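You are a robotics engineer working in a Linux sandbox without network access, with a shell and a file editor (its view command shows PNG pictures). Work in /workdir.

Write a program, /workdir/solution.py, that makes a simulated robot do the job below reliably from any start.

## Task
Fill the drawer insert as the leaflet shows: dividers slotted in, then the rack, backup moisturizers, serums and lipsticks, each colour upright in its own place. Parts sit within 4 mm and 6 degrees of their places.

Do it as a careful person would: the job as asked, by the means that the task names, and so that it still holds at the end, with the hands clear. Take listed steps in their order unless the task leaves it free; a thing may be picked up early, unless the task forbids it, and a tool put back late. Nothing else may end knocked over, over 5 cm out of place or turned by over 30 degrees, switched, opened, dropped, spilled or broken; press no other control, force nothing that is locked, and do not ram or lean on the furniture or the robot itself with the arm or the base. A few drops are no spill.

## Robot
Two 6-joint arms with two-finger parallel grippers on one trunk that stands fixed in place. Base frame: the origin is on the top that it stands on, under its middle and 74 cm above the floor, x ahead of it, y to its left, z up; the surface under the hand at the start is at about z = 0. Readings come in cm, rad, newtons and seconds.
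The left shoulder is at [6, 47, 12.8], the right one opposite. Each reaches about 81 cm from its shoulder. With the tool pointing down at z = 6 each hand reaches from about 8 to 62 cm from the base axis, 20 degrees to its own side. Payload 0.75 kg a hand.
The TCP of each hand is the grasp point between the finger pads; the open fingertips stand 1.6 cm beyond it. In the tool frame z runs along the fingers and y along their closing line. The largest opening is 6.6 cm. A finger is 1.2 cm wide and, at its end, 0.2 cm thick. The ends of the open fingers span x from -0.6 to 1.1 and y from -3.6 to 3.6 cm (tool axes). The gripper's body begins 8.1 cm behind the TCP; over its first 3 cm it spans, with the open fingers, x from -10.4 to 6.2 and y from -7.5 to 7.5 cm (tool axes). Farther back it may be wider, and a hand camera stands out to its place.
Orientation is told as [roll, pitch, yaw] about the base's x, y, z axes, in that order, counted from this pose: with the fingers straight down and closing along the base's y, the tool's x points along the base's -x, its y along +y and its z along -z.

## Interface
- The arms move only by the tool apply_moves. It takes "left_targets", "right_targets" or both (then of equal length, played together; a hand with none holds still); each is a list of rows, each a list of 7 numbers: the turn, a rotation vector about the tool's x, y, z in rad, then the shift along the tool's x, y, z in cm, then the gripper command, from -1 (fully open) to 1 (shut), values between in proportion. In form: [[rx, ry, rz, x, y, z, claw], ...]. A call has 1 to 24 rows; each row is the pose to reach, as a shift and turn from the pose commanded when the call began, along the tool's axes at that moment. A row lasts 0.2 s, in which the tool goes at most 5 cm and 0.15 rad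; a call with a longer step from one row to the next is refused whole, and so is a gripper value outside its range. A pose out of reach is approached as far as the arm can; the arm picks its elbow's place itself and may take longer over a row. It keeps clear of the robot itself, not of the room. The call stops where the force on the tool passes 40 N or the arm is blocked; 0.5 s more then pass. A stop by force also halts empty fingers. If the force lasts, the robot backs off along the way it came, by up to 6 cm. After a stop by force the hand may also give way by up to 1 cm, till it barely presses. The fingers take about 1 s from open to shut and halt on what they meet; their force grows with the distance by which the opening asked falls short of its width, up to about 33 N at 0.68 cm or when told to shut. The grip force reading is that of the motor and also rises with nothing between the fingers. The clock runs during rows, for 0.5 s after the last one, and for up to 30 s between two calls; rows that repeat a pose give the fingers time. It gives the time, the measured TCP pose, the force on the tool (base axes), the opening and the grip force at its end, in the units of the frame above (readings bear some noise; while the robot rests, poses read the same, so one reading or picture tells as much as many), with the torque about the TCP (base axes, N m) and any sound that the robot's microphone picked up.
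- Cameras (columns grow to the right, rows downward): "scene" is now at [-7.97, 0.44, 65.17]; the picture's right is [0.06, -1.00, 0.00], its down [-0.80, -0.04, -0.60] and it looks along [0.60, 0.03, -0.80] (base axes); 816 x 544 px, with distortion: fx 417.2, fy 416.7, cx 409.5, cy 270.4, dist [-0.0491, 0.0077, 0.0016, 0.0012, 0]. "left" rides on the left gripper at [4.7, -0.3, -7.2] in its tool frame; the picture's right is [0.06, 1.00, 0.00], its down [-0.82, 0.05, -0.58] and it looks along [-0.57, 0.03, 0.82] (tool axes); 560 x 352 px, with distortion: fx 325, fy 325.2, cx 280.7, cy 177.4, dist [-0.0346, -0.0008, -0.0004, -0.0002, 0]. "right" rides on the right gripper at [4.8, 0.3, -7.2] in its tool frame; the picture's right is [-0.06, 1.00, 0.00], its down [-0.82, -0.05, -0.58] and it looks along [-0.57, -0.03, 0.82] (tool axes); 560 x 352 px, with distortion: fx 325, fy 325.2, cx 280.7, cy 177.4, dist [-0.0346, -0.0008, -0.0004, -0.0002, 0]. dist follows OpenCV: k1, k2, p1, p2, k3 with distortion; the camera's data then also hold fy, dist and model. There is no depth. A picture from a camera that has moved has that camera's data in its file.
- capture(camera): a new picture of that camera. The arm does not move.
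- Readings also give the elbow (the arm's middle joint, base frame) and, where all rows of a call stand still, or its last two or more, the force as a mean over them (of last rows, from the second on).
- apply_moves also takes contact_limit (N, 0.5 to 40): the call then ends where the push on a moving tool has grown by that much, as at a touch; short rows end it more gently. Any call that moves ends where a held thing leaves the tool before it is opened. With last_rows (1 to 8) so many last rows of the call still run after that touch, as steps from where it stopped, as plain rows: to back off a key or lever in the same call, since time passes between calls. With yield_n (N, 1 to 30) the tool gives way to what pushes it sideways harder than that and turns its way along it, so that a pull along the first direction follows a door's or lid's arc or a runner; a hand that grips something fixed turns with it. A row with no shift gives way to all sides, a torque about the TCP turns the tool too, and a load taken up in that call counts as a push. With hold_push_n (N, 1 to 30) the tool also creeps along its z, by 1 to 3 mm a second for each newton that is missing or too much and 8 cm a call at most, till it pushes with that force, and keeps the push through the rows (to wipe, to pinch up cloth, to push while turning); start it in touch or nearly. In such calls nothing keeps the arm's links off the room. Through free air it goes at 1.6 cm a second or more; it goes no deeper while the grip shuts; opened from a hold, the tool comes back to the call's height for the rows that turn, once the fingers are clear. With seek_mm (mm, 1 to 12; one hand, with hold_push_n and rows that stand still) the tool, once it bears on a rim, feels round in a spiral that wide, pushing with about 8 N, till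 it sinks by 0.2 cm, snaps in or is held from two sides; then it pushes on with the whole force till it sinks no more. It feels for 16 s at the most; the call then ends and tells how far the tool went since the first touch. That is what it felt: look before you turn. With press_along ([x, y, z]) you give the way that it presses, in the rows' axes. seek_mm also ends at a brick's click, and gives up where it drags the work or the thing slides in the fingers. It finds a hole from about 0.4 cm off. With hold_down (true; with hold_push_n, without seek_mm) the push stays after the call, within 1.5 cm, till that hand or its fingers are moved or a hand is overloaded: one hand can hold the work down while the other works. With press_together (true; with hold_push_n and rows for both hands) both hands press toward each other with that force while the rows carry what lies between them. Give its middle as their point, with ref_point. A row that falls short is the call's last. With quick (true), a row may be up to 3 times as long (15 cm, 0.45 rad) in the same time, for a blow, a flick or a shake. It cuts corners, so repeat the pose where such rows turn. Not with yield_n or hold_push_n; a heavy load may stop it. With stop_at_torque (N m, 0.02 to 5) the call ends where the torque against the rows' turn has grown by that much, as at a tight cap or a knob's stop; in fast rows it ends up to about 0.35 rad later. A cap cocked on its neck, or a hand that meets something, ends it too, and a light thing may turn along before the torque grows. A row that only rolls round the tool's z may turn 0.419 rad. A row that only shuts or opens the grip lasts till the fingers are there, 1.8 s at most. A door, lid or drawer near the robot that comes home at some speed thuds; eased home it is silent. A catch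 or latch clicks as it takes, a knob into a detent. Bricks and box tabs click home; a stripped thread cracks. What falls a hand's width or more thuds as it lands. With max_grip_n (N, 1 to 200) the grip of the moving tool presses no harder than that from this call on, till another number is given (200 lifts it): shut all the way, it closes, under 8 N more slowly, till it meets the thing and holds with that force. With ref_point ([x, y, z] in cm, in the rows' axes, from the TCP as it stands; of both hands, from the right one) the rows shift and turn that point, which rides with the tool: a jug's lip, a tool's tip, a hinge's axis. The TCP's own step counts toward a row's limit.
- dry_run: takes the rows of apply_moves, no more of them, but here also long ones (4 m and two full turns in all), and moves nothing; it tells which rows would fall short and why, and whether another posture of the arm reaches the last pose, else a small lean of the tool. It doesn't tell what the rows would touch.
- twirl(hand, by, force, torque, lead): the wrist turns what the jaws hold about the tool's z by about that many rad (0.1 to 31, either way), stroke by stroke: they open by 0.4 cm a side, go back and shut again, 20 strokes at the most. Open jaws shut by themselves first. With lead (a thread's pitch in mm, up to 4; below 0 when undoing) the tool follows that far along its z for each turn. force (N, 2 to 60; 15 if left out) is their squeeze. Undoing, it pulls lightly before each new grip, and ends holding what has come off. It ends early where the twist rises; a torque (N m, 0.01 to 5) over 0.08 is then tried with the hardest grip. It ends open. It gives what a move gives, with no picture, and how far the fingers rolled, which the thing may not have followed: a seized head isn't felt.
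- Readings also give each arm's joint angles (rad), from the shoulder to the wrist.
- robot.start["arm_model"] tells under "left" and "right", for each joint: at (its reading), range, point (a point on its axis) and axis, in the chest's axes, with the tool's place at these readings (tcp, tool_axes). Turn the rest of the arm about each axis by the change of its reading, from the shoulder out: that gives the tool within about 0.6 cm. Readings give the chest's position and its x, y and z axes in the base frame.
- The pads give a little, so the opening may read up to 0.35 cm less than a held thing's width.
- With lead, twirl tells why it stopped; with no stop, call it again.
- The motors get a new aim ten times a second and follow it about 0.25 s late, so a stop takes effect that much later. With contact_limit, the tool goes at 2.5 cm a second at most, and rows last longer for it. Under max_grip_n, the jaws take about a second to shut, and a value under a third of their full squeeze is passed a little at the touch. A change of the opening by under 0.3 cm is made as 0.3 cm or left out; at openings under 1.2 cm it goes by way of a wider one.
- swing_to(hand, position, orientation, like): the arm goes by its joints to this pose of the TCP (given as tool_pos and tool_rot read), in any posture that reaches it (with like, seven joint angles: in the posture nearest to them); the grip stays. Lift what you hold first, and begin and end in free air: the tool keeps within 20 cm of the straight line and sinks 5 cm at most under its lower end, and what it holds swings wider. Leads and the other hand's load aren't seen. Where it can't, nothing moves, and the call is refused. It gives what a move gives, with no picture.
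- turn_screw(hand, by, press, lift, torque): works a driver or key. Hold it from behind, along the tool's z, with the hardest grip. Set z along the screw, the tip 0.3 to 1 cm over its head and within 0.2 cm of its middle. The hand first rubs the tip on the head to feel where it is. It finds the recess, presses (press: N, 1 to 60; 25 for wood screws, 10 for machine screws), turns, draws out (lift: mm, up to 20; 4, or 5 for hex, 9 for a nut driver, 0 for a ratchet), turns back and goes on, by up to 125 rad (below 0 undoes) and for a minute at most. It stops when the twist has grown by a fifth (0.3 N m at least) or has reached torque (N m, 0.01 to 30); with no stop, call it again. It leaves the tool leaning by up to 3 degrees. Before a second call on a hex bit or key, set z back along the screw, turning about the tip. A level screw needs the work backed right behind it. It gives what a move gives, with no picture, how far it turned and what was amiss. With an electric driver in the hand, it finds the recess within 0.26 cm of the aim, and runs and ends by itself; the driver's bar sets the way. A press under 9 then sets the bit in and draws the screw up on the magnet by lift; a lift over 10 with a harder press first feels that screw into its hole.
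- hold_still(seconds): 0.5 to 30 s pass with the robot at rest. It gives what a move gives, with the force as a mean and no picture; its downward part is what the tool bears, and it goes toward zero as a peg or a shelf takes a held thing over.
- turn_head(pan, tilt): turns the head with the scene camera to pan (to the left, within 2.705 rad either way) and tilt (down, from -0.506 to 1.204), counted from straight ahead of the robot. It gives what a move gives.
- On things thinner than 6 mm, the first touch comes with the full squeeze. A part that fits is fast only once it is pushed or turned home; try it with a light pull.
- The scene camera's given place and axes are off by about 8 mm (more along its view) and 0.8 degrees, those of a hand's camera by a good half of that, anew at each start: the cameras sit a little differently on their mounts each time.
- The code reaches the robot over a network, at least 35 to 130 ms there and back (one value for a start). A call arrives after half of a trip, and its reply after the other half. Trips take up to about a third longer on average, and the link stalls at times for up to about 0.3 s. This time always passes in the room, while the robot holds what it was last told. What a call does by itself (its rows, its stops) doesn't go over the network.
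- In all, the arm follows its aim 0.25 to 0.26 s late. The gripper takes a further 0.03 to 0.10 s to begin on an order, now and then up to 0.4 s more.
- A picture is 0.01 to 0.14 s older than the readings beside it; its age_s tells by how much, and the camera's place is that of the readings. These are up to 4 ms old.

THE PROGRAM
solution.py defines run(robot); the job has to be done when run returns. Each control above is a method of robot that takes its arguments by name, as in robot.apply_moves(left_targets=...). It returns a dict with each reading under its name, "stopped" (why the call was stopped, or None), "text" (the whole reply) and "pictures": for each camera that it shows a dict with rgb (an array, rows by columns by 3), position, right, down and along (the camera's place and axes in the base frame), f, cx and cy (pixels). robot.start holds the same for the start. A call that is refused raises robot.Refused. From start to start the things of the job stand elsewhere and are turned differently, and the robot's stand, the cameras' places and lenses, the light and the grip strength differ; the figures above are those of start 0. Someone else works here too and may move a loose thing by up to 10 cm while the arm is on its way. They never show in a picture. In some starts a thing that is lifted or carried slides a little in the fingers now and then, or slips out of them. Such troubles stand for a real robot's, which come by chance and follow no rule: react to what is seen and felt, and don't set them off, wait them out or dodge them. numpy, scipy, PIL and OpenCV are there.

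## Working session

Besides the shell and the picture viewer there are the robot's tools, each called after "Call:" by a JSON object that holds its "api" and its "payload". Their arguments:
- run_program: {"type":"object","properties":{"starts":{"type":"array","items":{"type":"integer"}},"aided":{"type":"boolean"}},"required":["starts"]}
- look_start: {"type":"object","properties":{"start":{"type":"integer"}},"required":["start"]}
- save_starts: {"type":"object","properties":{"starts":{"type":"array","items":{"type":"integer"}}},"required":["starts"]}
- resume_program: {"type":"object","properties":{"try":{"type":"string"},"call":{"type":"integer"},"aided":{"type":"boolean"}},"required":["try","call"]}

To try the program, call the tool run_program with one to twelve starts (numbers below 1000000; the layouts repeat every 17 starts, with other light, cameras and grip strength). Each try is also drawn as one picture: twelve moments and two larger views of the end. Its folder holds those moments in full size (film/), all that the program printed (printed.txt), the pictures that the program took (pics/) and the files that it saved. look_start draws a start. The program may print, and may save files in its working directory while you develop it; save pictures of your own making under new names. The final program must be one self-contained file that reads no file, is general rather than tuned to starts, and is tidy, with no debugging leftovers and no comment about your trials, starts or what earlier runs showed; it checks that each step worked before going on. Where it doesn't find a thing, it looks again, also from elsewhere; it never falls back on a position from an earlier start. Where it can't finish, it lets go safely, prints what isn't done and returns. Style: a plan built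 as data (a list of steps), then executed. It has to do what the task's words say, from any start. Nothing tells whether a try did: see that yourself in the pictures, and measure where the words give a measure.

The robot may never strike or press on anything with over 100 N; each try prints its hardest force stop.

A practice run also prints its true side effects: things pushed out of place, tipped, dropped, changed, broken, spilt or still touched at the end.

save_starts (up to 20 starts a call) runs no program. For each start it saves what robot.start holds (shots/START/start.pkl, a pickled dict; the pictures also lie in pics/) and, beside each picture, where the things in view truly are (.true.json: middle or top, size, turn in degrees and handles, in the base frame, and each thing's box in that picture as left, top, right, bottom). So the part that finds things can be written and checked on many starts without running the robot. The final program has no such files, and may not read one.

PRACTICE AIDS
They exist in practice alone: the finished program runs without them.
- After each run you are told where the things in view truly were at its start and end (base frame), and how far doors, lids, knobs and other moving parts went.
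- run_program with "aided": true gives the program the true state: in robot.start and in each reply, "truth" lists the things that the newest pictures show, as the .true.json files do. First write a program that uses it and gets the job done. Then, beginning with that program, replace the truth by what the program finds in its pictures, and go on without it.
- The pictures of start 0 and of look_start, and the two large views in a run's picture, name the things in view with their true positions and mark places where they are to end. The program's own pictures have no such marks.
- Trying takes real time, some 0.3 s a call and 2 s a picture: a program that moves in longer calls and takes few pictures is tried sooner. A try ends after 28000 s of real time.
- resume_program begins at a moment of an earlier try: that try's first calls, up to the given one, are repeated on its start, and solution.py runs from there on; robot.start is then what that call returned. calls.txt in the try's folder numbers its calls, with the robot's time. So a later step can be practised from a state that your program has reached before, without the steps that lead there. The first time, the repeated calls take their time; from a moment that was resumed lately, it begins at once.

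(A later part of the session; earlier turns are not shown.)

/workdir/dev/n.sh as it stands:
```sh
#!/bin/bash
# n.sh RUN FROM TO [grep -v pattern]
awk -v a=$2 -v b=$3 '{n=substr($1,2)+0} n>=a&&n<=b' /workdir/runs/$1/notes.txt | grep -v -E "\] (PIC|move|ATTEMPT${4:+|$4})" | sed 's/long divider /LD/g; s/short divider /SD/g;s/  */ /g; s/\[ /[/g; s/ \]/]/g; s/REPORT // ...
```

```bash
cd /workdir && dev/n.sh 025_start72 1293 1331 "DRY|SETTLE|POST" | head -50; grep "REPORT left\|REPORT inspect" runs/025_start72/notes.txt | grep -v "black lip" | tail -32 | cut -c1-210; cat dev/ov.py
```

```text
[1293] WATCH purple lipstick .55(67)/.83(44)/.64(19) all .60 moved 6.021
[1293] WATCH purple lipstick .56(65)/.79(38)/.64(17) all .60 moved 5.744
[1293] left purple lipstick off [.02 .14 .08] [-.6 -.2 -.1]
[1293] CHECKPOINT black lipstick cpu 575.482
[1293] MOVE black lipstick 4.243 ('right', array([.54, . , 6.4]), array([32.739, -9.569, 3.144]))
[1297] WATCH black lipstick .66(77)/.88(27) all .71 moved 3.072
[1297] WATCH black lipstick .72(76)/.82(27) all .75 moved 1.672
[1297] hover black lipstick
[1302] WATCH black lipstick .66(103)/.81(27) all .69 moved 2.559
[1302] WATCH black lipstick .67(104)/.81(27) all .70 moved 1.639
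[1302] hover black lipstick
[1303] REACHED [.043 .112 -.005 .004 .003 .007]
[1304] GRIPPED black lipstick 1.75 [.022 .112 -.075 .003 .001 .006]
[1307] WATCH black lipstick .59(125)/.77(28) all .62 moved 1.462
[1307] WATCH black lipstick .61(125)/.76(28) all .64 moved 1.345
[1307] lifted black lipstick
[1312] WATCH black lipstick .68(127)/.75(48)/.59(21) all .66 moved 5.569
[1312] WATCH black lipstick .68(125)/.74(49)/.60(21) all .65 moved 5.454
[1312] above black lipstick off [.13 .16 4.52] [-.9 .3 -.2]
[1316] WATCH black lipstick .66(126)/.78(46)/.66(22) all .66 moved 4.726
[1316] WATCH black lipstick .66(126)/.78(46)/.64(21) all .66 moved 4.513
[1316] above black lipstick off [-.01 -.05 3.47] [-.5 .1 -.3]
[1317] DOWN [-.084 .059 -.074 .001 -. .007] [.6 1.9 5.]
[1320] WATCH black lipstick .65(109)/.75(38)/.69(15) all .65 moved 4.815
[1320] WATCH black lipstick .65(109)/.74(38)/.70(15) all .65 moved 4.81
[1320] down black lipstick off [.02 .11 1.96] [.3 -.1 .3]
[1321] DOWN [-.087 .083 .023 -.005 .002 .005] [1.3 1.8 6.9]
[1324] WATCH black lipstick .66(106)/.75(23)/.73(14) all .66 moved 4.108
[1324] WATCH black lipstick .66(106)/.75(23)/.70(14) all .66 moved 4.077
[1324] down black lipstick off [.04 .16 .06] [.3 .6 -.]
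[1330] WATCH black lipstick .61(66)/.77(39)/.79(20) all .63 moved 4.271
[1330] WATCH black lipstick .67(53)/.73(33)/.65(13) all .63 moved 3.86
[1330] left black lipstick off [.16 .34 .05] [-.2 -.5 .]
[1330] CHECKPOINT black lipstick cpu 603.909
[1330] MOVE black lipstick 4.34 ('right', array([.54, . , 6.4]), array([32.793, -9.608, 3.205]))
[1013] REPORT left yellow serum off seat [-0.13 -0.    0.01] [-0.2  0.3 -0. ] sd [0.03 0.03 0.02] belief-truth [-0.01  0.06  0.04] true [39.7, -3.3, 6.3] -57.0 0 insert [39.9, 0.3, 2.8] -90.0
[1050] REPORT left black serum off seat [-0.26  0.14  0.  ] [ 0.1 -0.2 -0. ] sd [0.03 0.03 0.03] belief-truth [-0.06 -0.02  0.03] true [39.5, 4.0, 6.3] 116.0 0 insert [39.9, 0.3, 2.8] -90.0
[1129] REPORT left brown serum off seat [0.07 0.03 0.03] [ 0.2  0.  -0. ] sd [0.03 0.02 0.03] belief-truth [-0.19 -0.04  0.06] true [39.9, 11.0, 6.3] -28.0 0 insert [39.9, 0.3, 2.8] -90.0
[1170] REPORT left red lipstick off seat [-0.02  0.06  0.12] [-0.1 -0.1 -0. ] sd [0.05 0.05 0.03] belief-truth [-0.04 -0.05 -0.01] true [33.1, 10.6, 6.9] -50.0 0 insert [39.9, 0.3, 2.8] -90.0
[1212] REPORT left pink lipstick off seat [-0.08  0.11  0.09] [-0.4  0.3  0. ] sd [0.04 0.06 0.03]
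[1293] REPORT left purple lipstick off seat [0.02 0.14 0.08] [-0.6 -0.2 -0.1] sd [0.04 0.04 0.03]
[1752] REPORT inspect 0.47 rack off seat [-0.1  -0.1   0.05] [0.2 3.  0.4] sd [0.01 0.02 0.01] belief-truth [-0.12 -0.1   0.04] true [33.3, 0.2, 3.9] 90.0 0 insert [40.0, 0.3, 2.8] -90.0
[1752] REPORT inspect 0.56 white jar off seat [-0.04 -0.05  0.03] [-0.2 -0.2 -0. ] sd [0.03 0.02 0.01] belief-truth [-0.13 -0.    0.06] true [46.2, 11.0, 4.2] -134.0 0 insert [40.0, 0.3, 2.8] -90.0
[1752] REPORT inspect 0.59 blue jar off seat [-0.03 -0.07  0.01] [-0.  -0.2 -0.1] sd [0.02 0.02 0.01] belief-truth [-0.02  0.07  0.06] true [46.2, 3.8, 4.2] -113.0 0 insert [40.0, 0.3, 2.8] -90.0
[1752] REPORT inspect 0.56 pink jar off seat [-0.07 -0.07  0.01] [-0.1 -0.8  0. ] sd [0.02 0.02 0.01] belief-truth [0.11 0.07 0.07] true [46.1, -3.3, 4.2] 137.0 0 insert [40.0, 0.3, 2.8] -90.0
[1752] REPORT inspect 0.52 green jar off seat [-0.06 -0.02  0.01] [-0.4  0.4 -0.1] sd [0.02 0.02 0.01] belief-truth [0.17 0.04 0.08] true [46.2, -10.3, 4.2] -125.0 0 insert [40.0, 0.3, 2.8] -90.0
[1752] REPORT inspect 0.54 brown serum off seat [0.05 0.05 0.04] [0.  0.6 0. ] sd [0.02 0.02 0.01] belief-truth [-0.19 -0.    0.04] true [40.0, 11.0, 6.3] -27.0 0 insert [40.0, 0.3, 2.8] -90.0
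[1752] REPORT inspect 0.52 black serum off seat [-0.28  0.16 -0.06] [0.3 0.4 0. ] sd [0.02 0.02 0.01] belief-truth [-0.03 -0.02 -0.04] true [39.6, 4.0, 6.3] 116.0 0 insert [40.0, 0.3, 2.8] -90.0
[1752] REPORT inspect 0.45 yellow serum off seat [-0.01 -0.09 -0.02] [-0.5 -0.1  0.3] sd [0.02 0.02 0.01] belief-truth [ 0.1  -0.1   0.02] true [39.8, -3.2, 6.3] -57.0 0 insert [40.0, 0.3, 2.8] -90.0
[1752] REPORT inspect 0.49 teal serum off seat [ 0.25 -0.08 -0.04] [-0.6 -2.   0. ] sd [0.01 0.02 0.01] belief-truth [ 0.2  -0.07  0.  ] true [39.9, -10.3, 6.3] 54.0 0 insert [40.0, 0.3, 2.8] -90.0
[1752] REPORT inspect 0.71 red lipstick off seat [ 0.1  -0.2   0.03] [-2.7 -0.6  0.1] sd [0.06 0.08 0.04] belief-truth [-0.14 -0.13  0.03] true [33.3, 10.7, 6.9] -50.0 0 insert [40.0, 0.3, 2.8] -90.0
[1752] REPORT inspect 0.71 pink lipstick off seat [-0.04 -0.27  0.02] [-4.   0.6 -0.1] sd [0.06 0.08 0.03]
[1752] REPORT inspect 0.73 orange lipstick off seat [-0.03 -0.04  0.06] [ -2.   -0.2 -41.2] sd [0.03 0.03 0.01]
[1752] REPORT inspect 0.72 purple lipstick off seat [ 0.   -0.16  0.06] [-3.   0.4 -1.3] sd [0.02 0.02 0.01]
[2198] REPORT inspect 0.49 rack off seat [-0.14  0.14  0.05] [0.4 3.2 0.6] sd [0.01 0.02 0.01] belief-truth [-0.16 -0.08  0.04] true [33.4, 0.5, 3.9] 91.0 0 insert [40.1, 0.4, 2.8] -90.0
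[2198] REPORT inspect 0.58 white jar off seat [-0.04 -0.04  0.03] [-0.2 -0.2 -0.1] sd [0.02 0.02 0.01] belief-truth [-0.14  0.11  0.05] true [46.3, 11.0, 4.2] -134.0 0 insert [40.1, 0.4, 2.8] -90.0
[2198] REPORT inspect 0.58 blue jar off seat [-0.04 -0.08  0.01] [-0.1 -0.1 -0.1] sd [0.02 0.02 0.01] belief-truth [-0.03  0.08  0.05] true [46.3, 3.9, 4.2] -113.0 0 insert [40.1, 0.4, 2.8] -90.0
[2198] REPORT inspect 0.56 pink jar off seat [-0.08 -0.09  0.01] [-0.1 -0.8  0. ] sd [0.02 0.02 0.01] belief-truth [0.11 0.06 0.06] true [46.2, -3.2, 4.2] 137.0 0 insert [40.1, 0.4, 2.8] -90.0
[2198] REPORT inspect 0.55 green jar off seat [-0.07 -0.03  0.01] [-0.4  0.4 -0.1] sd [0.02 0.02 0.01] belief-truth [0.08 0.03 0.07] true [46.4, -10.2, 4.2] -125.0 0 insert [40.1, 0.4, 2.8] -90.0
[2198] REPORT inspect 0.54 brown serum off seat [0.05 0.07 0.03] [0.  0.7 0. ] sd [0.02 0.02 0.01] belief-truth [-0.1   0.02  0.05] true [40.0, 11.1, 6.3] -27.0 0 insert [40.1, 0.4, 2.8] -90.0
[2198] REPORT inspect 0.54 black serum off seat [-0.29  0.16 -0.06] [0.3 0.5 0.1] sd [0.02 0.02 0.01] belief-truth [-0.04 -0.01 -0.04] true [39.7, 4.1, 6.3] 116.0 0 insert [40.1, 0.4, 2.8] -90.0
[2198] REPORT inspect 0.47 yellow serum off seat [-0.01 -0.06 -0.01] [-0.5 -0.1  0.3] sd [0.02 0.02 0.01] belief-truth [0.1  0.03 0.02] true [39.9, -3.2, 6.3] -57.0 0 insert [40.1, 0.4, 2.8] -90.0
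[2198] REPORT inspect 0.47 teal serum off seat [ 0.24 -0.08 -0.03] [-0.5 -2.1  0.3] sd [0.01 0.02 0.01] belief-truth [ 0.21 -0.08  0.01] true [40.0, -10.2, 6.3] 54.0 0 insert [40.1, 0.4, 2.8] -90.0
[2198] REPORT inspect 0.68 red lipstick off seat [ 0.33 -0.34 -0.02] [-4.  -2.2  0.2] sd [0.06 0.07 0.04]
[2198] REPORT inspect 0.77 pink lipstick off seat [ 0.03 -0.29 -0.  ] [-4.2  0.4 -0. ] sd [0.04 0.05 0.02] belief-truth [-0.01 -0.03  0.02] true [33.3, 5.7, 6.9] 169.0 0 insert [40.1, 0.4, 2.8] -90.0
[2198] REPORT inspect 0.74 orange lipstick off seat [ 0.   -0.06  0.05] [ -2.1  -0.3 -42.1] sd [0.02 0.03 0.01]
[2198] REPORT inspect 0.71 purple lipstick off seat [-0.01 -0.19  0.07] [-3.2  0.5 -1.5] sd [0.02 0.02 0.01]
"""ov.py RUN CK UNTIL thing calls..: replays from a checkpoint and draws the thing's edge points (green: borne out) in the pictures of these calls"""
exec(open('/workdir/dev/rerun.py').read())
QUIET[0]=True
run_,ck,until,name=sys.argv[1],int(sys.argv[2]),int(sys.argv[3]),sys.argv[4]
W=rerun(run_,ck,until);ims={};want=[int(a) for a in sys.argv[5:]];ids={}
def detail(v,e):
    px=v.project(apply(e.thing.T,e.points))[0];m=e.misses();k=np.argmin(np.abs(m)+9*(e.weight==0),1)
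    for i in range(0,len(e),max(1,len(e)//14)):
        t=lambda d:tones(v.sample(px[i]+d*e.across[i]))
        print([list(COLOURS)[x] for x in e.sides[i]],"miss %.1f w %.2f"%(m[i,k[i]],e.weight[i,k[i]]),"want",e.change[i].round(2),"got",np.r_[(t(2)-t(-2))[0],(t(3)-t(-3))[1:]].round(2),"sd",np.sqrt(e.leeway[i]).round(2),v.sample(px[i]+np.array([[-3],[3]])*e.across[i]).round().ravel())
_l=World.look
def look(s,*c):
    v=_l(s,*c)
    for k,x in enumerate(v): x.n=_REC[0].n-len(v)+1+k
    return v
World.look=look
_w=World.weigh
def weigh(s,views,thing,*a):
    r=_w(s,views,thing,*a)
    for v in views:
        if v.n in want:
            e=Edges(v,s.things[name],s.scene(v),4.0);e.search(4);ims[v.n]=draw(v,[e],1.5 if v.camera!='scene' else 1)
            print(v.n,v.camera,"%.2f"%e.support().mean(),len(e))
            if os.environ.get("D"): detail(v,e)
    return r
World.weigh=weigh
if os.path.exists('/workdir/v/a.png'): os.remove('/workdir/v/a.png')
plan=make_plan(W)
try:
    if ck<80: search(W,[t for t in W.things.values() if t.doubted or not t.found])
    for step in plan: is_done(W,step)
    carry_out(W,plan)
except End as e: print(e)
tile([ims[n] for n in sorted(ims)],2,'/workdir/v/a.png')
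```

```bash
cd /workdir; ls; wc -l src/*.py; ls dev; ls runs 2>/dev/null | tail -30
```

```text
bak
dev
old
pics
runs
shots
solution.py
src
start0
v
   118 src/a_geometry.py
   233 src/b_models.py
    81 src/b_parts.py
    39 src/b_r_things.py
    98 src/c_beliefs.py
   262 src/d_vision.py
   236 src/e_finding.py
   113 src/f_hand.py
   177 src/g_arm.py
   281 src/h_world.py
   145 src/i_motion.py
   156 src/j_survey.py
    41 src/k_a_places.py
   245 src/k_grasps.py
    57 src/l_a_watching.py
   288 src/l_b_skills.py
   192 src/m_plan.py
  2762 total
P.pkl
ag.sh
again.py
all22.sh
base0.py
build.py
bundle.py
cache
calib_insert.py
calib_insert2.py
camposes.pkl
camposes.py
cmp.py
debug.py
fingers.py
gaps.py
left.py
lib.py
mont.py
n.sh
ov.py
peek.py
plot.py
pp.py
r.py
relays.py
replay.py
rerun.py
s.py
shapes.py
t1.py
t10.py
t11.py
t12.py
t13.py
t14.py
t15.py
t16.py
t17.py
t18.py
t19.py
t2.py
t20.py
t21.py
t22.py
t23.py
t24.py
t25.py
t26.py
t27.py
t28.py
t3.py
t30.py
t31.py
t32.py
t33.py
t34.py
t35.py
t36.py
t37.py
t38.py
t39.py
t4.py
t40.py
t41.py
t42.py
t43.py
t44.py
t45.py
t46.py
t47.py
t5.py
t6.py
t7.py
t8.py
t9.py
tab.py
truecams.pkl
x_all.py
x_collect.py
x_d1.py
x_drop.py
x_long.py
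x_noise.py
x_one.py
x_probe.py
x_probe2.py
x_survey.py
x_two.py
019_start58
019_start60
019_start63
019_start64
019_start65
019_start67
019_start83
020_start83
021_start83
022_start0
022_start1
022_start10
022_start2
022_start3
022_start4
022_start5
022_start8
023_start100
023_start70
023_start73
023_start75
023_start79
023_start84
024_start84
025_start71
025_start72
025_start74
025_start77
025_start80
025_start86
```

```bash
cd /workdir; cat src/m_plan.py
```

```text
# ----------------------------------------------------------------------------
# Getting out of trouble
# ----------------------------------------------------------------------------

DROPS = (0.05, 0.6, 1.2)


def back_off(world, arm):
    """Takes a hand straight up from the work, and notes if it has lost what it held."""
    if arm.load is not None and not grips(arm):
        arm.load.attach(None)
        arm.load.doubted, arm.load = True, None
    if moving_points(arm, arm.q)[:, 2].min() < TALLEST - 3.0:
        arm.follow([raised(arm, arm.q, LIFT * share) for share in eased(6)])
    if arm.load is None and arm.claw > -1.0:
        arm.set_gap(FULL_GAP)


def set_down(world, arm):
    """Puts what a hand holds into the stop that suits its grasp best. It is let go higher if it sits deep in the fingers."""
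    thing = arm.load
    for group in chain(stops(world, thing, FEW_SPOTS), last_resorts(world, thing)):
        for drop in DROPS:
            arm.grip = arm.grip._replace(drop=drop)
            planner = Planner(world, thing)
            move = cheapest(planner.move(None, place) for place in group if not 0 < place.entry < drop)
            if move.arm:
                return Placing(world, arm, move.place).run()
    raise Trouble(f'there is no place to set the {thing.name} down')


def lower_and_open(world, arm):
    """Takes what a hand holds down to whatever is below it, and lets go."""
    obstacles, path = Obstacles(world), [arm.q]
    while len(path) < 100:
        points = moving_points(arm, path[-1])
        if obstacles.clearance(points) < 0.6 or np.min(points[:, 2] - world.ground(points[:, :2])) < 0.6:
            break
        path.append(raised(arm, path[-1], -0.5))
    arm.follow(path)
    arm.set_gap(arm.grip.opening)
    back_off(world, arm)


def recover(world):
    """Gets both hands clear and empty, and looks again for all that is in doubt."""
    for arm in world.arms.values():
        back_off(world, arm)
    if world.in_doubt():
        world.review(look_over(world))
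        search(world, world.in_doubt())
    for arm in world.arms.values():
        if arm.load is not None:
            set_down(world, arm)


def make_room(world, thing, place):
    """Takes away the neighbour that is most in the way of grasping a thing."""
    others = [t for t in world.resting([thing]) if norm(t.middle - thing.middle) < 16.0 and not t.placed and not KINDS[t.kind].turns]
    move = Planner(world, thing, others).first_move(place)
    if move.arm:
        hand = cKDTree(apply(move.start @ move.grasp, hand_skin(move.grip.opening)))
        for other in sorted(others, key=lambda t: hand.query(apply(t.T, t.shape.skin(0.6)))[0].min()):
            planner = Planner(world, other)
            for group in stops(world, other, FEW_SPOTS, thing.middle):
                away = cheapest(planner.move(other.T, stop) for stop in group)
                if away.arm:
                    return transfer(world, other, away)
    outside = np.any(np.abs(apply(inverse(world.insert.T), thing.middle)[:2]) > OUTER)
    if outside and Planner(world, thing, [world.insert]).first_move(place).arm:
        return shove_insert(world, thing)
    raise Trouble(f'neither hand can get at the {thing.name}')


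# ----------------------------------------------------------------------------
# The job
# ----------------------------------------------------------------------------

# A step puts one of the parts whose names begin with part into a place. Later steps can't do without a needed one.
Step = namedtuple('Step', 'part place needed')
MOVES_PER_STEP, PASSES = 12, 2
ALLOWED_SHIFT, ALLOWED_TURN = 0.4, np.radians(6)


def make_plan(world):
    plan = [Step('long divider', in_insert(world, x, 0.0, ACROSS), True) for x in LONG_ROWS]
    plan += [Step('short divider', in_insert(world, SHORT_ROW, y), True) for y in SHORT_GROOVES]
    plan += [Step('rack', in_insert(world, RACK_ROW, 0.0, ACROSS), True)]
    for colours, kind, row in ((JARS, 'jar', JAR_ROW), (SERUMS, 'serum', SERUM_ROW)):
        plan += [Step(f'{colour} {kind}', in_insert(world, row, y), False) for colour, y in zip(colours, CELLS)][::-1]
    return plan + [Step(f'{colour} lipstick', in_rack(world, 2 - k), False) for k, colour in enumerate(LIPSTICKS)]


def sits(thing, place, share=0.8):
    """Whether a thing is in a place, within this share of what the job allows."""
    seat = place.at(0.0)
    turn = min(norm(offset(T, seat)[3:]) for T in like_poses(thing, thing.T)) if KINDS[thing.kind].turns else angle_between(thing.T[:3, 2], seat[:3, 2])
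    return norm(thing.middle - apply(seat, thing.shape.middle)) < share * ALLOWED_SHIFT and turn < share * ALLOWED_TURN


def parts_for(world, step):
    return [thing for thing in world.things.values() if thing.name.startswith(step.part) and not thing.placed]


def is_done(world, step):
    """A part that is seen to sit in the step's place counts as placed, and from then on rides with its base."""
    for thing in parts_for(world, step):
        if thing in world.resting() and not thing.doubted and sits(thing, step.place):
            thing.placed = step.place
            thing.attach(step.place.base)
            thing.put(min(like_poses(thing, thing.T), key=lambda T: norm(offset(T, step.place.at(0.0)))))
    return any(thing.placed is step.place for thing in world.things.values())


def advance(world, step):
    """Makes the next move for a step."""
    parts = parts_for(world, step)
    if not any(thing.found for thing in parts):
        search(world, parts)
    moves = [(Planner(world, thing).first_move(step.place), thing) for thing in parts if thing.found]
    if not moves:
        raise Trouble(f'no {step.part} is to be seen')
    move, thing = min(moves, key=lambda pair: pair[0].cost)
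    if move.arm:
        transfer(world, thing, move)
    else:
        make_room(world, thing, step.place)


def do_step(world, step):
    """Tells whether the step got done."""
    for _ in range(MOVES_PER_STEP):
        if is_done(world, step):
            break
        checkpoint(world, step.part)  #DBG
        try:
            recover(world)
            if not is_done(world, step):
                advance(world, step)
        except Trouble as trouble:
            print(f'{step.part}: {trouble}')
            note('TROUBLE', trouble)  #DBG
    return is_done(world, step)


def inspect(world):
    """Looks at the rack and the goods once more, and takes those that no longer sit in their places off the list."""
    views = [view for arm in free_arms(world) for view in look_from(world, arm, world.insert.middle, INSPECTION_VIEW)]
    placed = [thing for thing in world.things.values() if thing.placed]
    world.insert.loosen(4 * STIRRED)
    world.fit(views, [world.insert, *placed])
    for thing in placed:
        if not thing.kind.endswith('divider') and len(world.support(views, thing)) >= PLAIN_SIGHT:
            guesses = [(thing.T, 0.1 * STIRRED), (thing.T, spread((0.3, 0.3, 0.1), min(0.05, 0.3 / thing.shape.radius)))]
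            support = world.weigh(views, thing, [world.insert], guesses)
            report(world, 'inspect %.2f' % support, thing, thing.placed.base, thing.placed.seat)  #DBG
            if support < 0.7 * LEAST_SUPPORT or not sits(thing, thing.placed, 1.0):
                thing.placed, thing.doubted = None, True


def leave(world):
    """Gets both hands empty and clear of the work, as far as that can be done."""
    for arm, action in product(world.arms.values(), (back_off, set_down, back_off, lower_and_open, rest)):
        if arm.load is not None or action in (back_off, rest):
            try:
                action(world, arm)
            except Trouble as trouble:
                print(trouble)


def carry_out(world, plan):
    for _ in range(PASSES):
        world.barred = []
        if not all(do_step(world, step) or not step.needed for step in plan):
            return
        inspect(world)
        if all(is_done(world, step) for step in plan):
            return


def run(robot):
    world = World(robot)
    plan = make_plan(world)
    try:
        survey(world)
        carry_out(world, plan)
    except Trouble as trouble:
        print(trouble)
    checkpoint(world, 'end')  #DBG
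    leave(world)
    left = [step.part for step in plan if not is_done(world, step)]
    print('Not done: ' + ', '.join(left) if left else 'The insert is filled.')
```

```bash
cd /workdir; cat src/l_b_skills.py src/l_a_watching.py
```

```text
# ----------------------------------------------------------------------------
# Picking up and setting down
# ----------------------------------------------------------------------------

HOVER, BRINK = 5.0, 2.4
SWINGS = ((0.0, -0.25, 0.25), (-0.5, 0.5, -0.75, 0.75, -1.0, 1.0))


def stray(points, T, goal):
    """How far points of a thing are from where they are at the goal: across at most, and each in height."""
    miss = apply(T, points) - apply(goal, points)
    return np.linalg.norm(miss[:, :2], axis=1).max(), miss[:, 2]


def settle(arm, tool, points, bound, learns=(0.8, 0.5, 0.4, 0.3, 0.3)):
    """Brings the tool to a pose, again and again until these points of it are within a bound. Tells if it had to move."""
    for count, learn in enumerate(learns):
        across, heights = stray(points, arm.tool.T, tool)
        note('SETTLE', across, np.abs(heights).max(), (1000 * arm.sag).round())  #DBG
        if across < bound * (1 + 0.1 * count) and np.abs(heights).max() < 0.15 + bound:
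            break
        arm.approach(tool, learn)
    return count > 0


def check_before_grasp(world, arm, thing, doubt):
    """Raises Trouble unless the thing, and all else, is about where it is believed to be."""
    views = world.look(arm.side, 'scene')
    guesses = [(thing.T, doubt), (thing.T, spread((0.5, 0.5, 0.1), min(0.1, 0.5 / thing.shape.radius)))]
    world.weigh(views, thing, nearby(world, thing), guesses)
    world.judge(views, thing, 1.2 * LEAST_SUPPORT)
    report(world, 'hover', thing)  #DBG
    world.review(views[1:])
    if thing.doubted or world.in_doubt():
        raise Trouble('not in sight where it was: ' + ', '.join(t.name for t in world.known() if t.doubted))


def grips(arm):
    """Whether the fingers are as far apart as the thing is wide."""
    return max(0.15, arm.grip.width - 0.45) < arm.gap < arm.grip.width + 0.15


def close_in(world, arm, thing, grasp):
    """Takes the open hand to a thing that is right before it, and shuts it."""
    tips = TIP[None, :3, 3]
    arm.set_gap(arm.grip.opening)
    settle(arm, withdrawn(thing.T @ grasp, BRINK), tips, 0.15)
    check_before_grasp(world, arm, thing, 0.1 * STIRRED)
    settle(arm, withdrawn(thing.T @ grasp, BRINK), tips, 0.2)
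    arm.follow(arm.line(thing.T @ grasp, 0.6))
    note('REACHED', offset(arm.tool.T, thing.T @ grasp))  #DBG
    arm.set_gap(0.0)
    note('GRIPPED', thing.name, arm.gap, offset(arm.tool.T, thing.T @ grasp))  #DBG
    if not grips(arm):
        thing.doubted = True
        arm.set_gap(arm.grip.opening)
        arm.lift(LIFT)
        raise Trouble(f'the fingers missed the {thing.name}')


def pick(world, move, thing):
    arm, tool = move.arm, move.start @ move.grasp
    arm.grip, q = move.grip, arm.solve(tool)
    thing.put(move.start)
    rise = max(HOVER, TALLEST - apply(tool, TIP[:3, 3])[2])
    try:
        travel(world, arm, raised(arm, q, rise), descent(arm, q))
        check_before_grasp(world, arm, thing, STIRRED)
        if Planner(world, thing).crowding(thing.T @ move.grasp) == np.inf:
            raise Trouble(f'there is no room to grasp the {thing.name} so')
        close_in(world, arm, thing, move.grasp)
    except OutOfReach:
        world.barred.append((arm, tool))
        raise
    take_hold(world, arm, thing, move.grasp)
    arm.lift(LIFT)
    watch_load(world, arm, world.look(arm.side, 'scene'), SLID)
    report(world, 'lifted', thing)  #DBG


def take_hold(world, arm, thing, grasp):
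    """The fingers have drawn the thing into their middle and turned it square to them."""
    thing.attach(arm.tool)
    arm.load = thing
    spot, closing = apply(inverse(thing.local), TIP[:3, 3]), grasp[:3, 1]
    spot -= closing * (closing @ (spot - thing.shape.middle))
    thing.loosen(spread((0.04, 0.3, 0.04), (0.05, 0.01, 0.05)))
    square = offset(pose(R=grasp[:3, :3].T), thing.local)
    J = np.zeros((3, len(world.beliefs.cov)))
    J[:, thing.slot] = lever(thing.local[:3, :3] @ spot)[[1, 3, 5]]
    world.beliefs.observe(J, np.array([-apply(thing.local, spot)[1], square[3], square[5]]), np.diag([0.04, 0.012, 0.008]) ** 2)


def slips(thing, swings):
    """Guesses of how a held thing may have slid down, and swung about the line between the fingers."""
    tool = thing.parent.T
    pivot = apply(tool, TIP[:3, 3])
    return [(pose(pivot - fall * UP, rot_exp(swing * tool[:3, 1])) @ shifted(thing.T, -pivot), 0.5 * SLIPPED)
            for fall, swing in product((0.4, 1.2), swings)]


def watch_load(world, arm, views, doubt):
    """Sees how a thing sits in the fingers by now. Raises Trouble if it is gone."""
    thing, others = arm.load, nearby(world, arm.load)
    if not grips(arm):
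        raise Trouble(f'the {thing.name} is no longer in the fingers')
    world.weigh(views, thing, others, [(thing.T, doubt), (thing.T, SLIPPED)])
    for swings in SWINGS:
        supports = {view.camera: world.support([view], thing) for view in views if view.camera in world.arms}
        means = {side: each.mean() for side, each in supports.items() if len(each) >= PLAIN_SIGHT}
        if min(means.values(), default=1.0) < 1.2 * LEAST_SUPPORT and means.get(world.other(arm).side, 0.0) < GOOD_SUPPORT:
            note('SLIPS', swings)  #DBG
            world.weigh(views, thing, others, [(thing.T, doubt)] + slips(thing, swings))


# Heights over the entry: where a thing is lined up, and how far it is pressed to find the mouth.
POISE, PRESS = 0.5, -0.7
# The aims of one try after another, along the thing and across it, counted towards the arm's shoulder.
SEARCH = np.array([(0.0, 0.0), (0.0, 0.04), (0.0, 0.12), (0.0, -0.1), (0.12, 0.04), (-0.12, 0.04)])
# How well a thing is lined up, how widely it is wriggled on its way in, and how far it keeps off its groove's end at first.
Fitting = namedtuple('Fitting', 'bound wriggle shy', defaults=(0.0, 0.0))
FITTINGS = {'long divider': Fitting(0.08, 0.1), 'short divider': Fitting(0.07, 0.15, 0.2), 'rack': Fitting(0.08, 0.1),
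            'lipstick': Fitting(0.1, 0.08), 'jar': Fitting(0.12), 'serum': Fitting(0.12)}
# For one push to the seat after another: the aim along the thing, the share of the wriggle, and the height that will do.
PUSHES = ((0.06, 0.6, 0.35), (-0.08, 1.0, 0.55), (0.16, 1.0, 0.8))


class Placing:
    """Sets the thing that an arm holds into a place."""

    def __init__(self, world, arm, place):
        self.world, self.arm, self.place, self.thing = world, arm, place, arm.load
        self.grip, self.fitting = arm.grip, FITTINGS[self.thing.kind] if place.entry else Fitting(0.4)

    def tool(self, height, aside=(0.0, 0.0)):
        """The tool's pose with the thing so high over the entry."""
        return self.place.at(self.place.entry + height) @ pose((*aside, 0.0)) @ inverse(self.thing.local)

    def views(self):
        return self.world.look(self.arm.side, self.world.other(self.arm).side, 'scene')

    def look(self, doubt, touched=False):
        """Returns how high the thing's corners are above their seat."""
        world, thing, base = self.world, self.thing, self.place.base
        if touched and self.place.entry:
            base.loosen(STIRRED)
        views = self.views()
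        watch_load(world, self.arm, views, doubt)
        report(world, 'down' if touched else 'above', thing, base, self.place.seat)  #DBG
        if KINDS[thing.kind].turns == 1 and base is world.insert and world.check_way_round(thing, views[1:]):
            raise Trouble(f'the {thing.name} is the wrong way round')
        if self.place.entry and world.support(views, base).mean() < 0.8 * LEAST_SUPPORT:
            base.doubted = True
            raise Trouble(f'the {base.name} is not where it was')
        return stray(corners(thing), thing.T, self.place.at(0.0))[1]

    def check_room(self):
        """Raises Trouble if the thing sits so in the fingers that the hand can't set it in."""
        tools = [self.tool(POISE), self.tool(self.grip.drop - self.place.entry)]
        if not (all(reachable(self.world, self.arm, self.arm.solve(T), 0.02) for T in tools)
                and Obstacles(self.world).clearance(apply(tools[1], hand_skin(self.arm.gap))) > 0.08):
            raise Trouble(f'the {self.thing.name} has shifted too far in the fingers')

    def slide(self, tool, wriggle):
        self.arm.follow(self.arm.wriggle(tool, wriggle) if wriggle else self.arm.line(tool, 0.4))
        note('DOWN', offset(self.arm.tool.T, tool), self.arm.force)  #DBG
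        return self.look(9 * SLID, True)

    def line_up(self, aside):
        self.check_room()
        points = apply(self.thing.local, corners(self.thing))
        if settle(self.arm, self.tool(POISE, aside), points, self.fitting.bound) and self.place.entry:
            self.look(0.3 * SLID)
            settle(self.arm, self.tool(POISE, aside), points, self.fitting.bound, (0.3,) * 5)

    def enter(self, aside):
        """One try at getting it in. Tells whether it is down on its seat, or in a holder's shallow slot."""
        entry, drop, (_, wriggle, shy) = self.place.entry, self.grip.drop, self.fitting
        self.line_up(aside - (shy, 0.0))
        if entry:
            heights = self.slide(self.tool(max(PRESS, drop - entry), aside - (shy, 0.0)), wriggle)
            if self.place.base.kind in HOLDERS:
                return heights.mean() < max(entry - 0.2, drop + 0.25)
            if heights.max() > entry - 0.35:
                return False
        for along, share, enough in PUSHES:
            if shy and entry:
                self.arm.follow(self.arm.line(self.tool(PRESS - 0.2, (along, 0.0)), 0.2))
            if self.slide(self.tool(drop - entry - 0.05), share * wriggle).max() < drop + enough:
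                return True
        return False

    def carry(self):
        arm, above = self.arm, self.arm.solve(self.tool(1.6))
        corridor = [raised(arm, above, 3.0), above, arm.solve(self.tool(-self.place.entry))]
        travel(self.world, arm, above, corridor)
        if self.place.entry:
            Lookout(self.world, arm, self.tool(0.0), self.place.base).take_post(corridor, 0.5 * self.fitting.bound)
        self.look(SLID)

    def let_go(self):
        world, arm, thing = self.world, self.arm, self.thing
        arm.set_gap(self.grip.opening)
        arm.load = None
        thing.attach(self.place.base)
        arm.lift(LIFT + 1.0)
        arm.set_gap(FULL_GAP)
        seated = pose(np.r_[thing.T[:2, 3], self.place.at(0.0)[2, 3]], self.place.at(0.0)[:3, :3])
        guesses = [(seated, spread((0.15, 0.15, 0.08), 0.01)), (thing.T, spread(0.3, min(0.08, 0.3 / thing.shape.radius)))]
        thing.doubted = world.weigh(self.views(), thing, nearby(world, thing), guesses) < LEAST_SUPPORT
        report(world, 'left', thing, self.place.base, self.place.seat)  #DBG
        if thing.doubted:
            raise Trouble(f'the {thing.name} did not stay as it was put')

    def run(self):
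        try:
            self.carry()
        except OutOfReach:
            self.world.barred.append((self.arm, self.tool(-self.place.entry)))
            raise
        towards = np.sign(apply(inverse(self.place.at(0.0)), SHOULDERS[self.arm.side])[:2])
        for aside in SEARCH * towards:
            if self.enter(aside):
                return self.let_go()
            note('AGAIN')  #DBG
            self.check_room()
            self.arm.follow(self.arm.line(self.tool(1.2), 0.8))
            self.look(4 * SLID, True)
        raise Trouble(f'the {self.thing.name} does not go in')


def pass_over(world, giver):
    """Passes a thing that is held by its top and bottom to the other hand, which takes it from above its top."""
    thing, taker = giver.load, world.other(giver)
    cost, T, grasp = Meetings(world, thing).best(giver, inverse(thing.local))
    note('MEETING', cost, T is not None and (T[:3], grasp[:3]))  #DBG
    if cost == np.inf:
        raise Trouble(f'the {thing.name} can not be passed to the other hand')
    travel(world, giver, giver.solve(T @ inverse(thing.local)))
    travel(world, taker, taker.solve(withdrawn(thing.T @ grasp, STANDOFF)))
    taker.follow(taker.line(withdrawn(thing.T @ grasp, HOVER), 1.5))
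    watch_load(world, giver, world.look(*world.arms, 'scene'), 4 * SLID)
    taker.grip = GRIPS[thing.kind]
    close_in(world, taker, thing, grasp)
    giver.set_gap(giver.grip.opening)
    giver.load = None
    take_hold(world, taker, thing, grasp)
    giver.lift(STANDOFF)
    giver.set_gap(FULL_GAP)
    watch_load(world, taker, world.look(*world.arms, 'scene'), 4 * SLID)
    report(world, 'passed', thing)  #DBG


def transfer(world, thing, move):
    pick(world, move, thing)
    if move.place:
        Placing(world, move.arm, move.place).run()
    else:
        pass_over(world, move.arm)


SHOVE, SHOVE_START = 2.6, 2.0


def shove_insert(world, thing):
    """Draws the insert away from a thing, with the fingers against the inside of the opposite wall."""
    insert, planner = world.insert, Planner(world, thing)
    beside = apply(inverse(insert.T), thing.middle)[:2]
    axis = int(np.argmax(np.abs(beside) - OUTER))
    way, along = -np.sign(beside[axis]) * np.eye(3)[axis], np.eye(3)[1 - axis]
    push = unit(insert.T[:3, :3] @ way * [1, 1, 0])
    choices = []
    for arm, aside, lean in product(world.arms.values(), (0.0, 3.0, -3.0), LEANS):
        spot = apply(insert.T, way * (INNER[axis] - SHOVE_START) + aside * along + (FLOOR + 1.2) * UP)
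        tool = outward(arm, spot, lean) @ pose(-TIP[:3, 3])
        end = shifted(tool, (SHOVE_START + SHOVE - 0.7) * push)
        choices.append((abs(aside) + planner.strain(arm, tool) + planner.strain(arm, end) + planner.crowding(tool), arm, tool, end))
    cost, arm, tool, end = min(choices, key=lambda choice: choice[0])
    if cost == np.inf:
        raise Trouble('neither hand can move the insert')
    travel(world, arm, raised(arm, arm.solve(tool), HOVER), [arm.solve(tool), arm.solve(end)])
    arm.set_gap(0.0)
    arm.follow(arm.line(tool, 0.6))
    insert.doubted = True
    arm.follow(arm.line(end, 0.3))
    arm.follow(arm.line(shifted(end, -push), 0.5))
    insert.put(pose(np.r_[(insert.T[:3, 3] + SHOVE * push)[:2], MAT_HEIGHT], rot_z(heading(insert.T[:3, 0]))))
    insert.loosen(spread((0.4, 0.4, 0.05), (0.003, 0.003, 0.03)))
# ----------------------------------------------------------------------------
# Watching the work
# ----------------------------------------------------------------------------

STIRRED = spread((0.12, 0.12, 0.02), (0.002, 0.002, 0.008))
SLID = spread((0.06, 0.01, 0.06), (0.004, 0.015, 0.002))
SLIPPED = spread((0.4, 0.02, 0.6), (0.01, 0.12, 0.005))
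WATCH_POSTS = list(product((27.0, 34.0), (0.5, 0.8, 1.1), (-1.2, -0.8, -0.4, 0.0, 0.4)))


def corners(thing):
    """The corners of a thing's underside, or two points of its axis if it is round."""
    if not KINDS[thing.kind].turns:
        return np.array([0 * UP, 0.5 * thing.shape.high[2] * UP])
    return np.array(list(product(*zip(thing.shape.low[:2], thing.shape.high[:2]), [0.0])))


class Lookout:
    """Judges from where the other hand best sees a held thing against the base that it goes into."""

    def __init__(self, world, worker, tool, base):
        self.world, self.worker, self.watcher = world, worker, world.other(worker)
        self.held, self.base = Placed(worker.load.shape, tool @ worker.load.local), Placed(base.shape, base.T)
        self.scene = [Placed(t.shape, t.T) for t in world.known([worker.load])] + [self.held] + worker.parts(worker.solve(tool))
        self.known = np.linalg.inv(spread(0.3, 0.03)) + self._information(worker.side, tool @ worker.camera.local, self.scene)

    def _information(self, camera, T, scene):
        view, parts = View(self.world.robot.start['pictures'][camera], Placed(None, T)), []
        for placed in (self.held, self.base):
            J = Edges(view, placed, scene, 8.0).slopes()[0] @ lever(placed.T[:3, 3] - self.held.T[:3, 3])
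            parts.append(J.T @ J * 30 / (30 + len(J)) + 1e-4 * np.eye(6))
        return parts[0] @ np.linalg.solve(sum(parts), parts[1])

    def doubt(self, q):
        """How uncertain the thing's corners are with the watcher at these joints."""
        scene, camera = self.scene + self.watcher.parts(q), self.watcher.tool_at(q) @ self.watcher.camera.local
        cov = np.linalg.inv(self.known + self._information(self.watcher.side, camera, scene)
                            + self._information('scene', self.world.head.T, scene))
        levers = [lever(self.held.T[:3, :3] @ corner)[:3] for corner in corners(self.worker.load)]
        return np.sqrt(max(np.trace(L @ cov @ L.T) for L in levers))

    def take_post(self, corridor, enough):
        """Moves the watcher to a better post, clear of the worker's corridor, unless it sees well enough."""
        world, watcher, now = self.world, self.watcher, self.doubt(self.watcher.q)
        note('POST', 'now', now, enough)  #DBG
        if now < enough:
            return
        target, taken = apply(self.held.T, self.held.shape.middle), Sweep(self.worker, corridor)
        posts = [q for distance, tilt, turn in WATCH_POSTS
                 for q in islice(viewpoints(world, watcher, target, distance, tilt, turn * watcher.sign), 1)]
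        posts = sorted(((self.doubt(q), q) for q in posts if taken.distance(watcher, [q]) > ARM_GAP), key=lambda post: post[0])
        note('POST', np.array([p[0] for p in posts]))  #DBG
        for doubt, q in posts[:4]:
            if doubt < 0.85 * now:
                path = route(world, watcher, q)
                if Sweep(self.worker, [self.worker.q]).distance(watcher, path) > ARM_GAP:
                    return watcher.follow(path)
```

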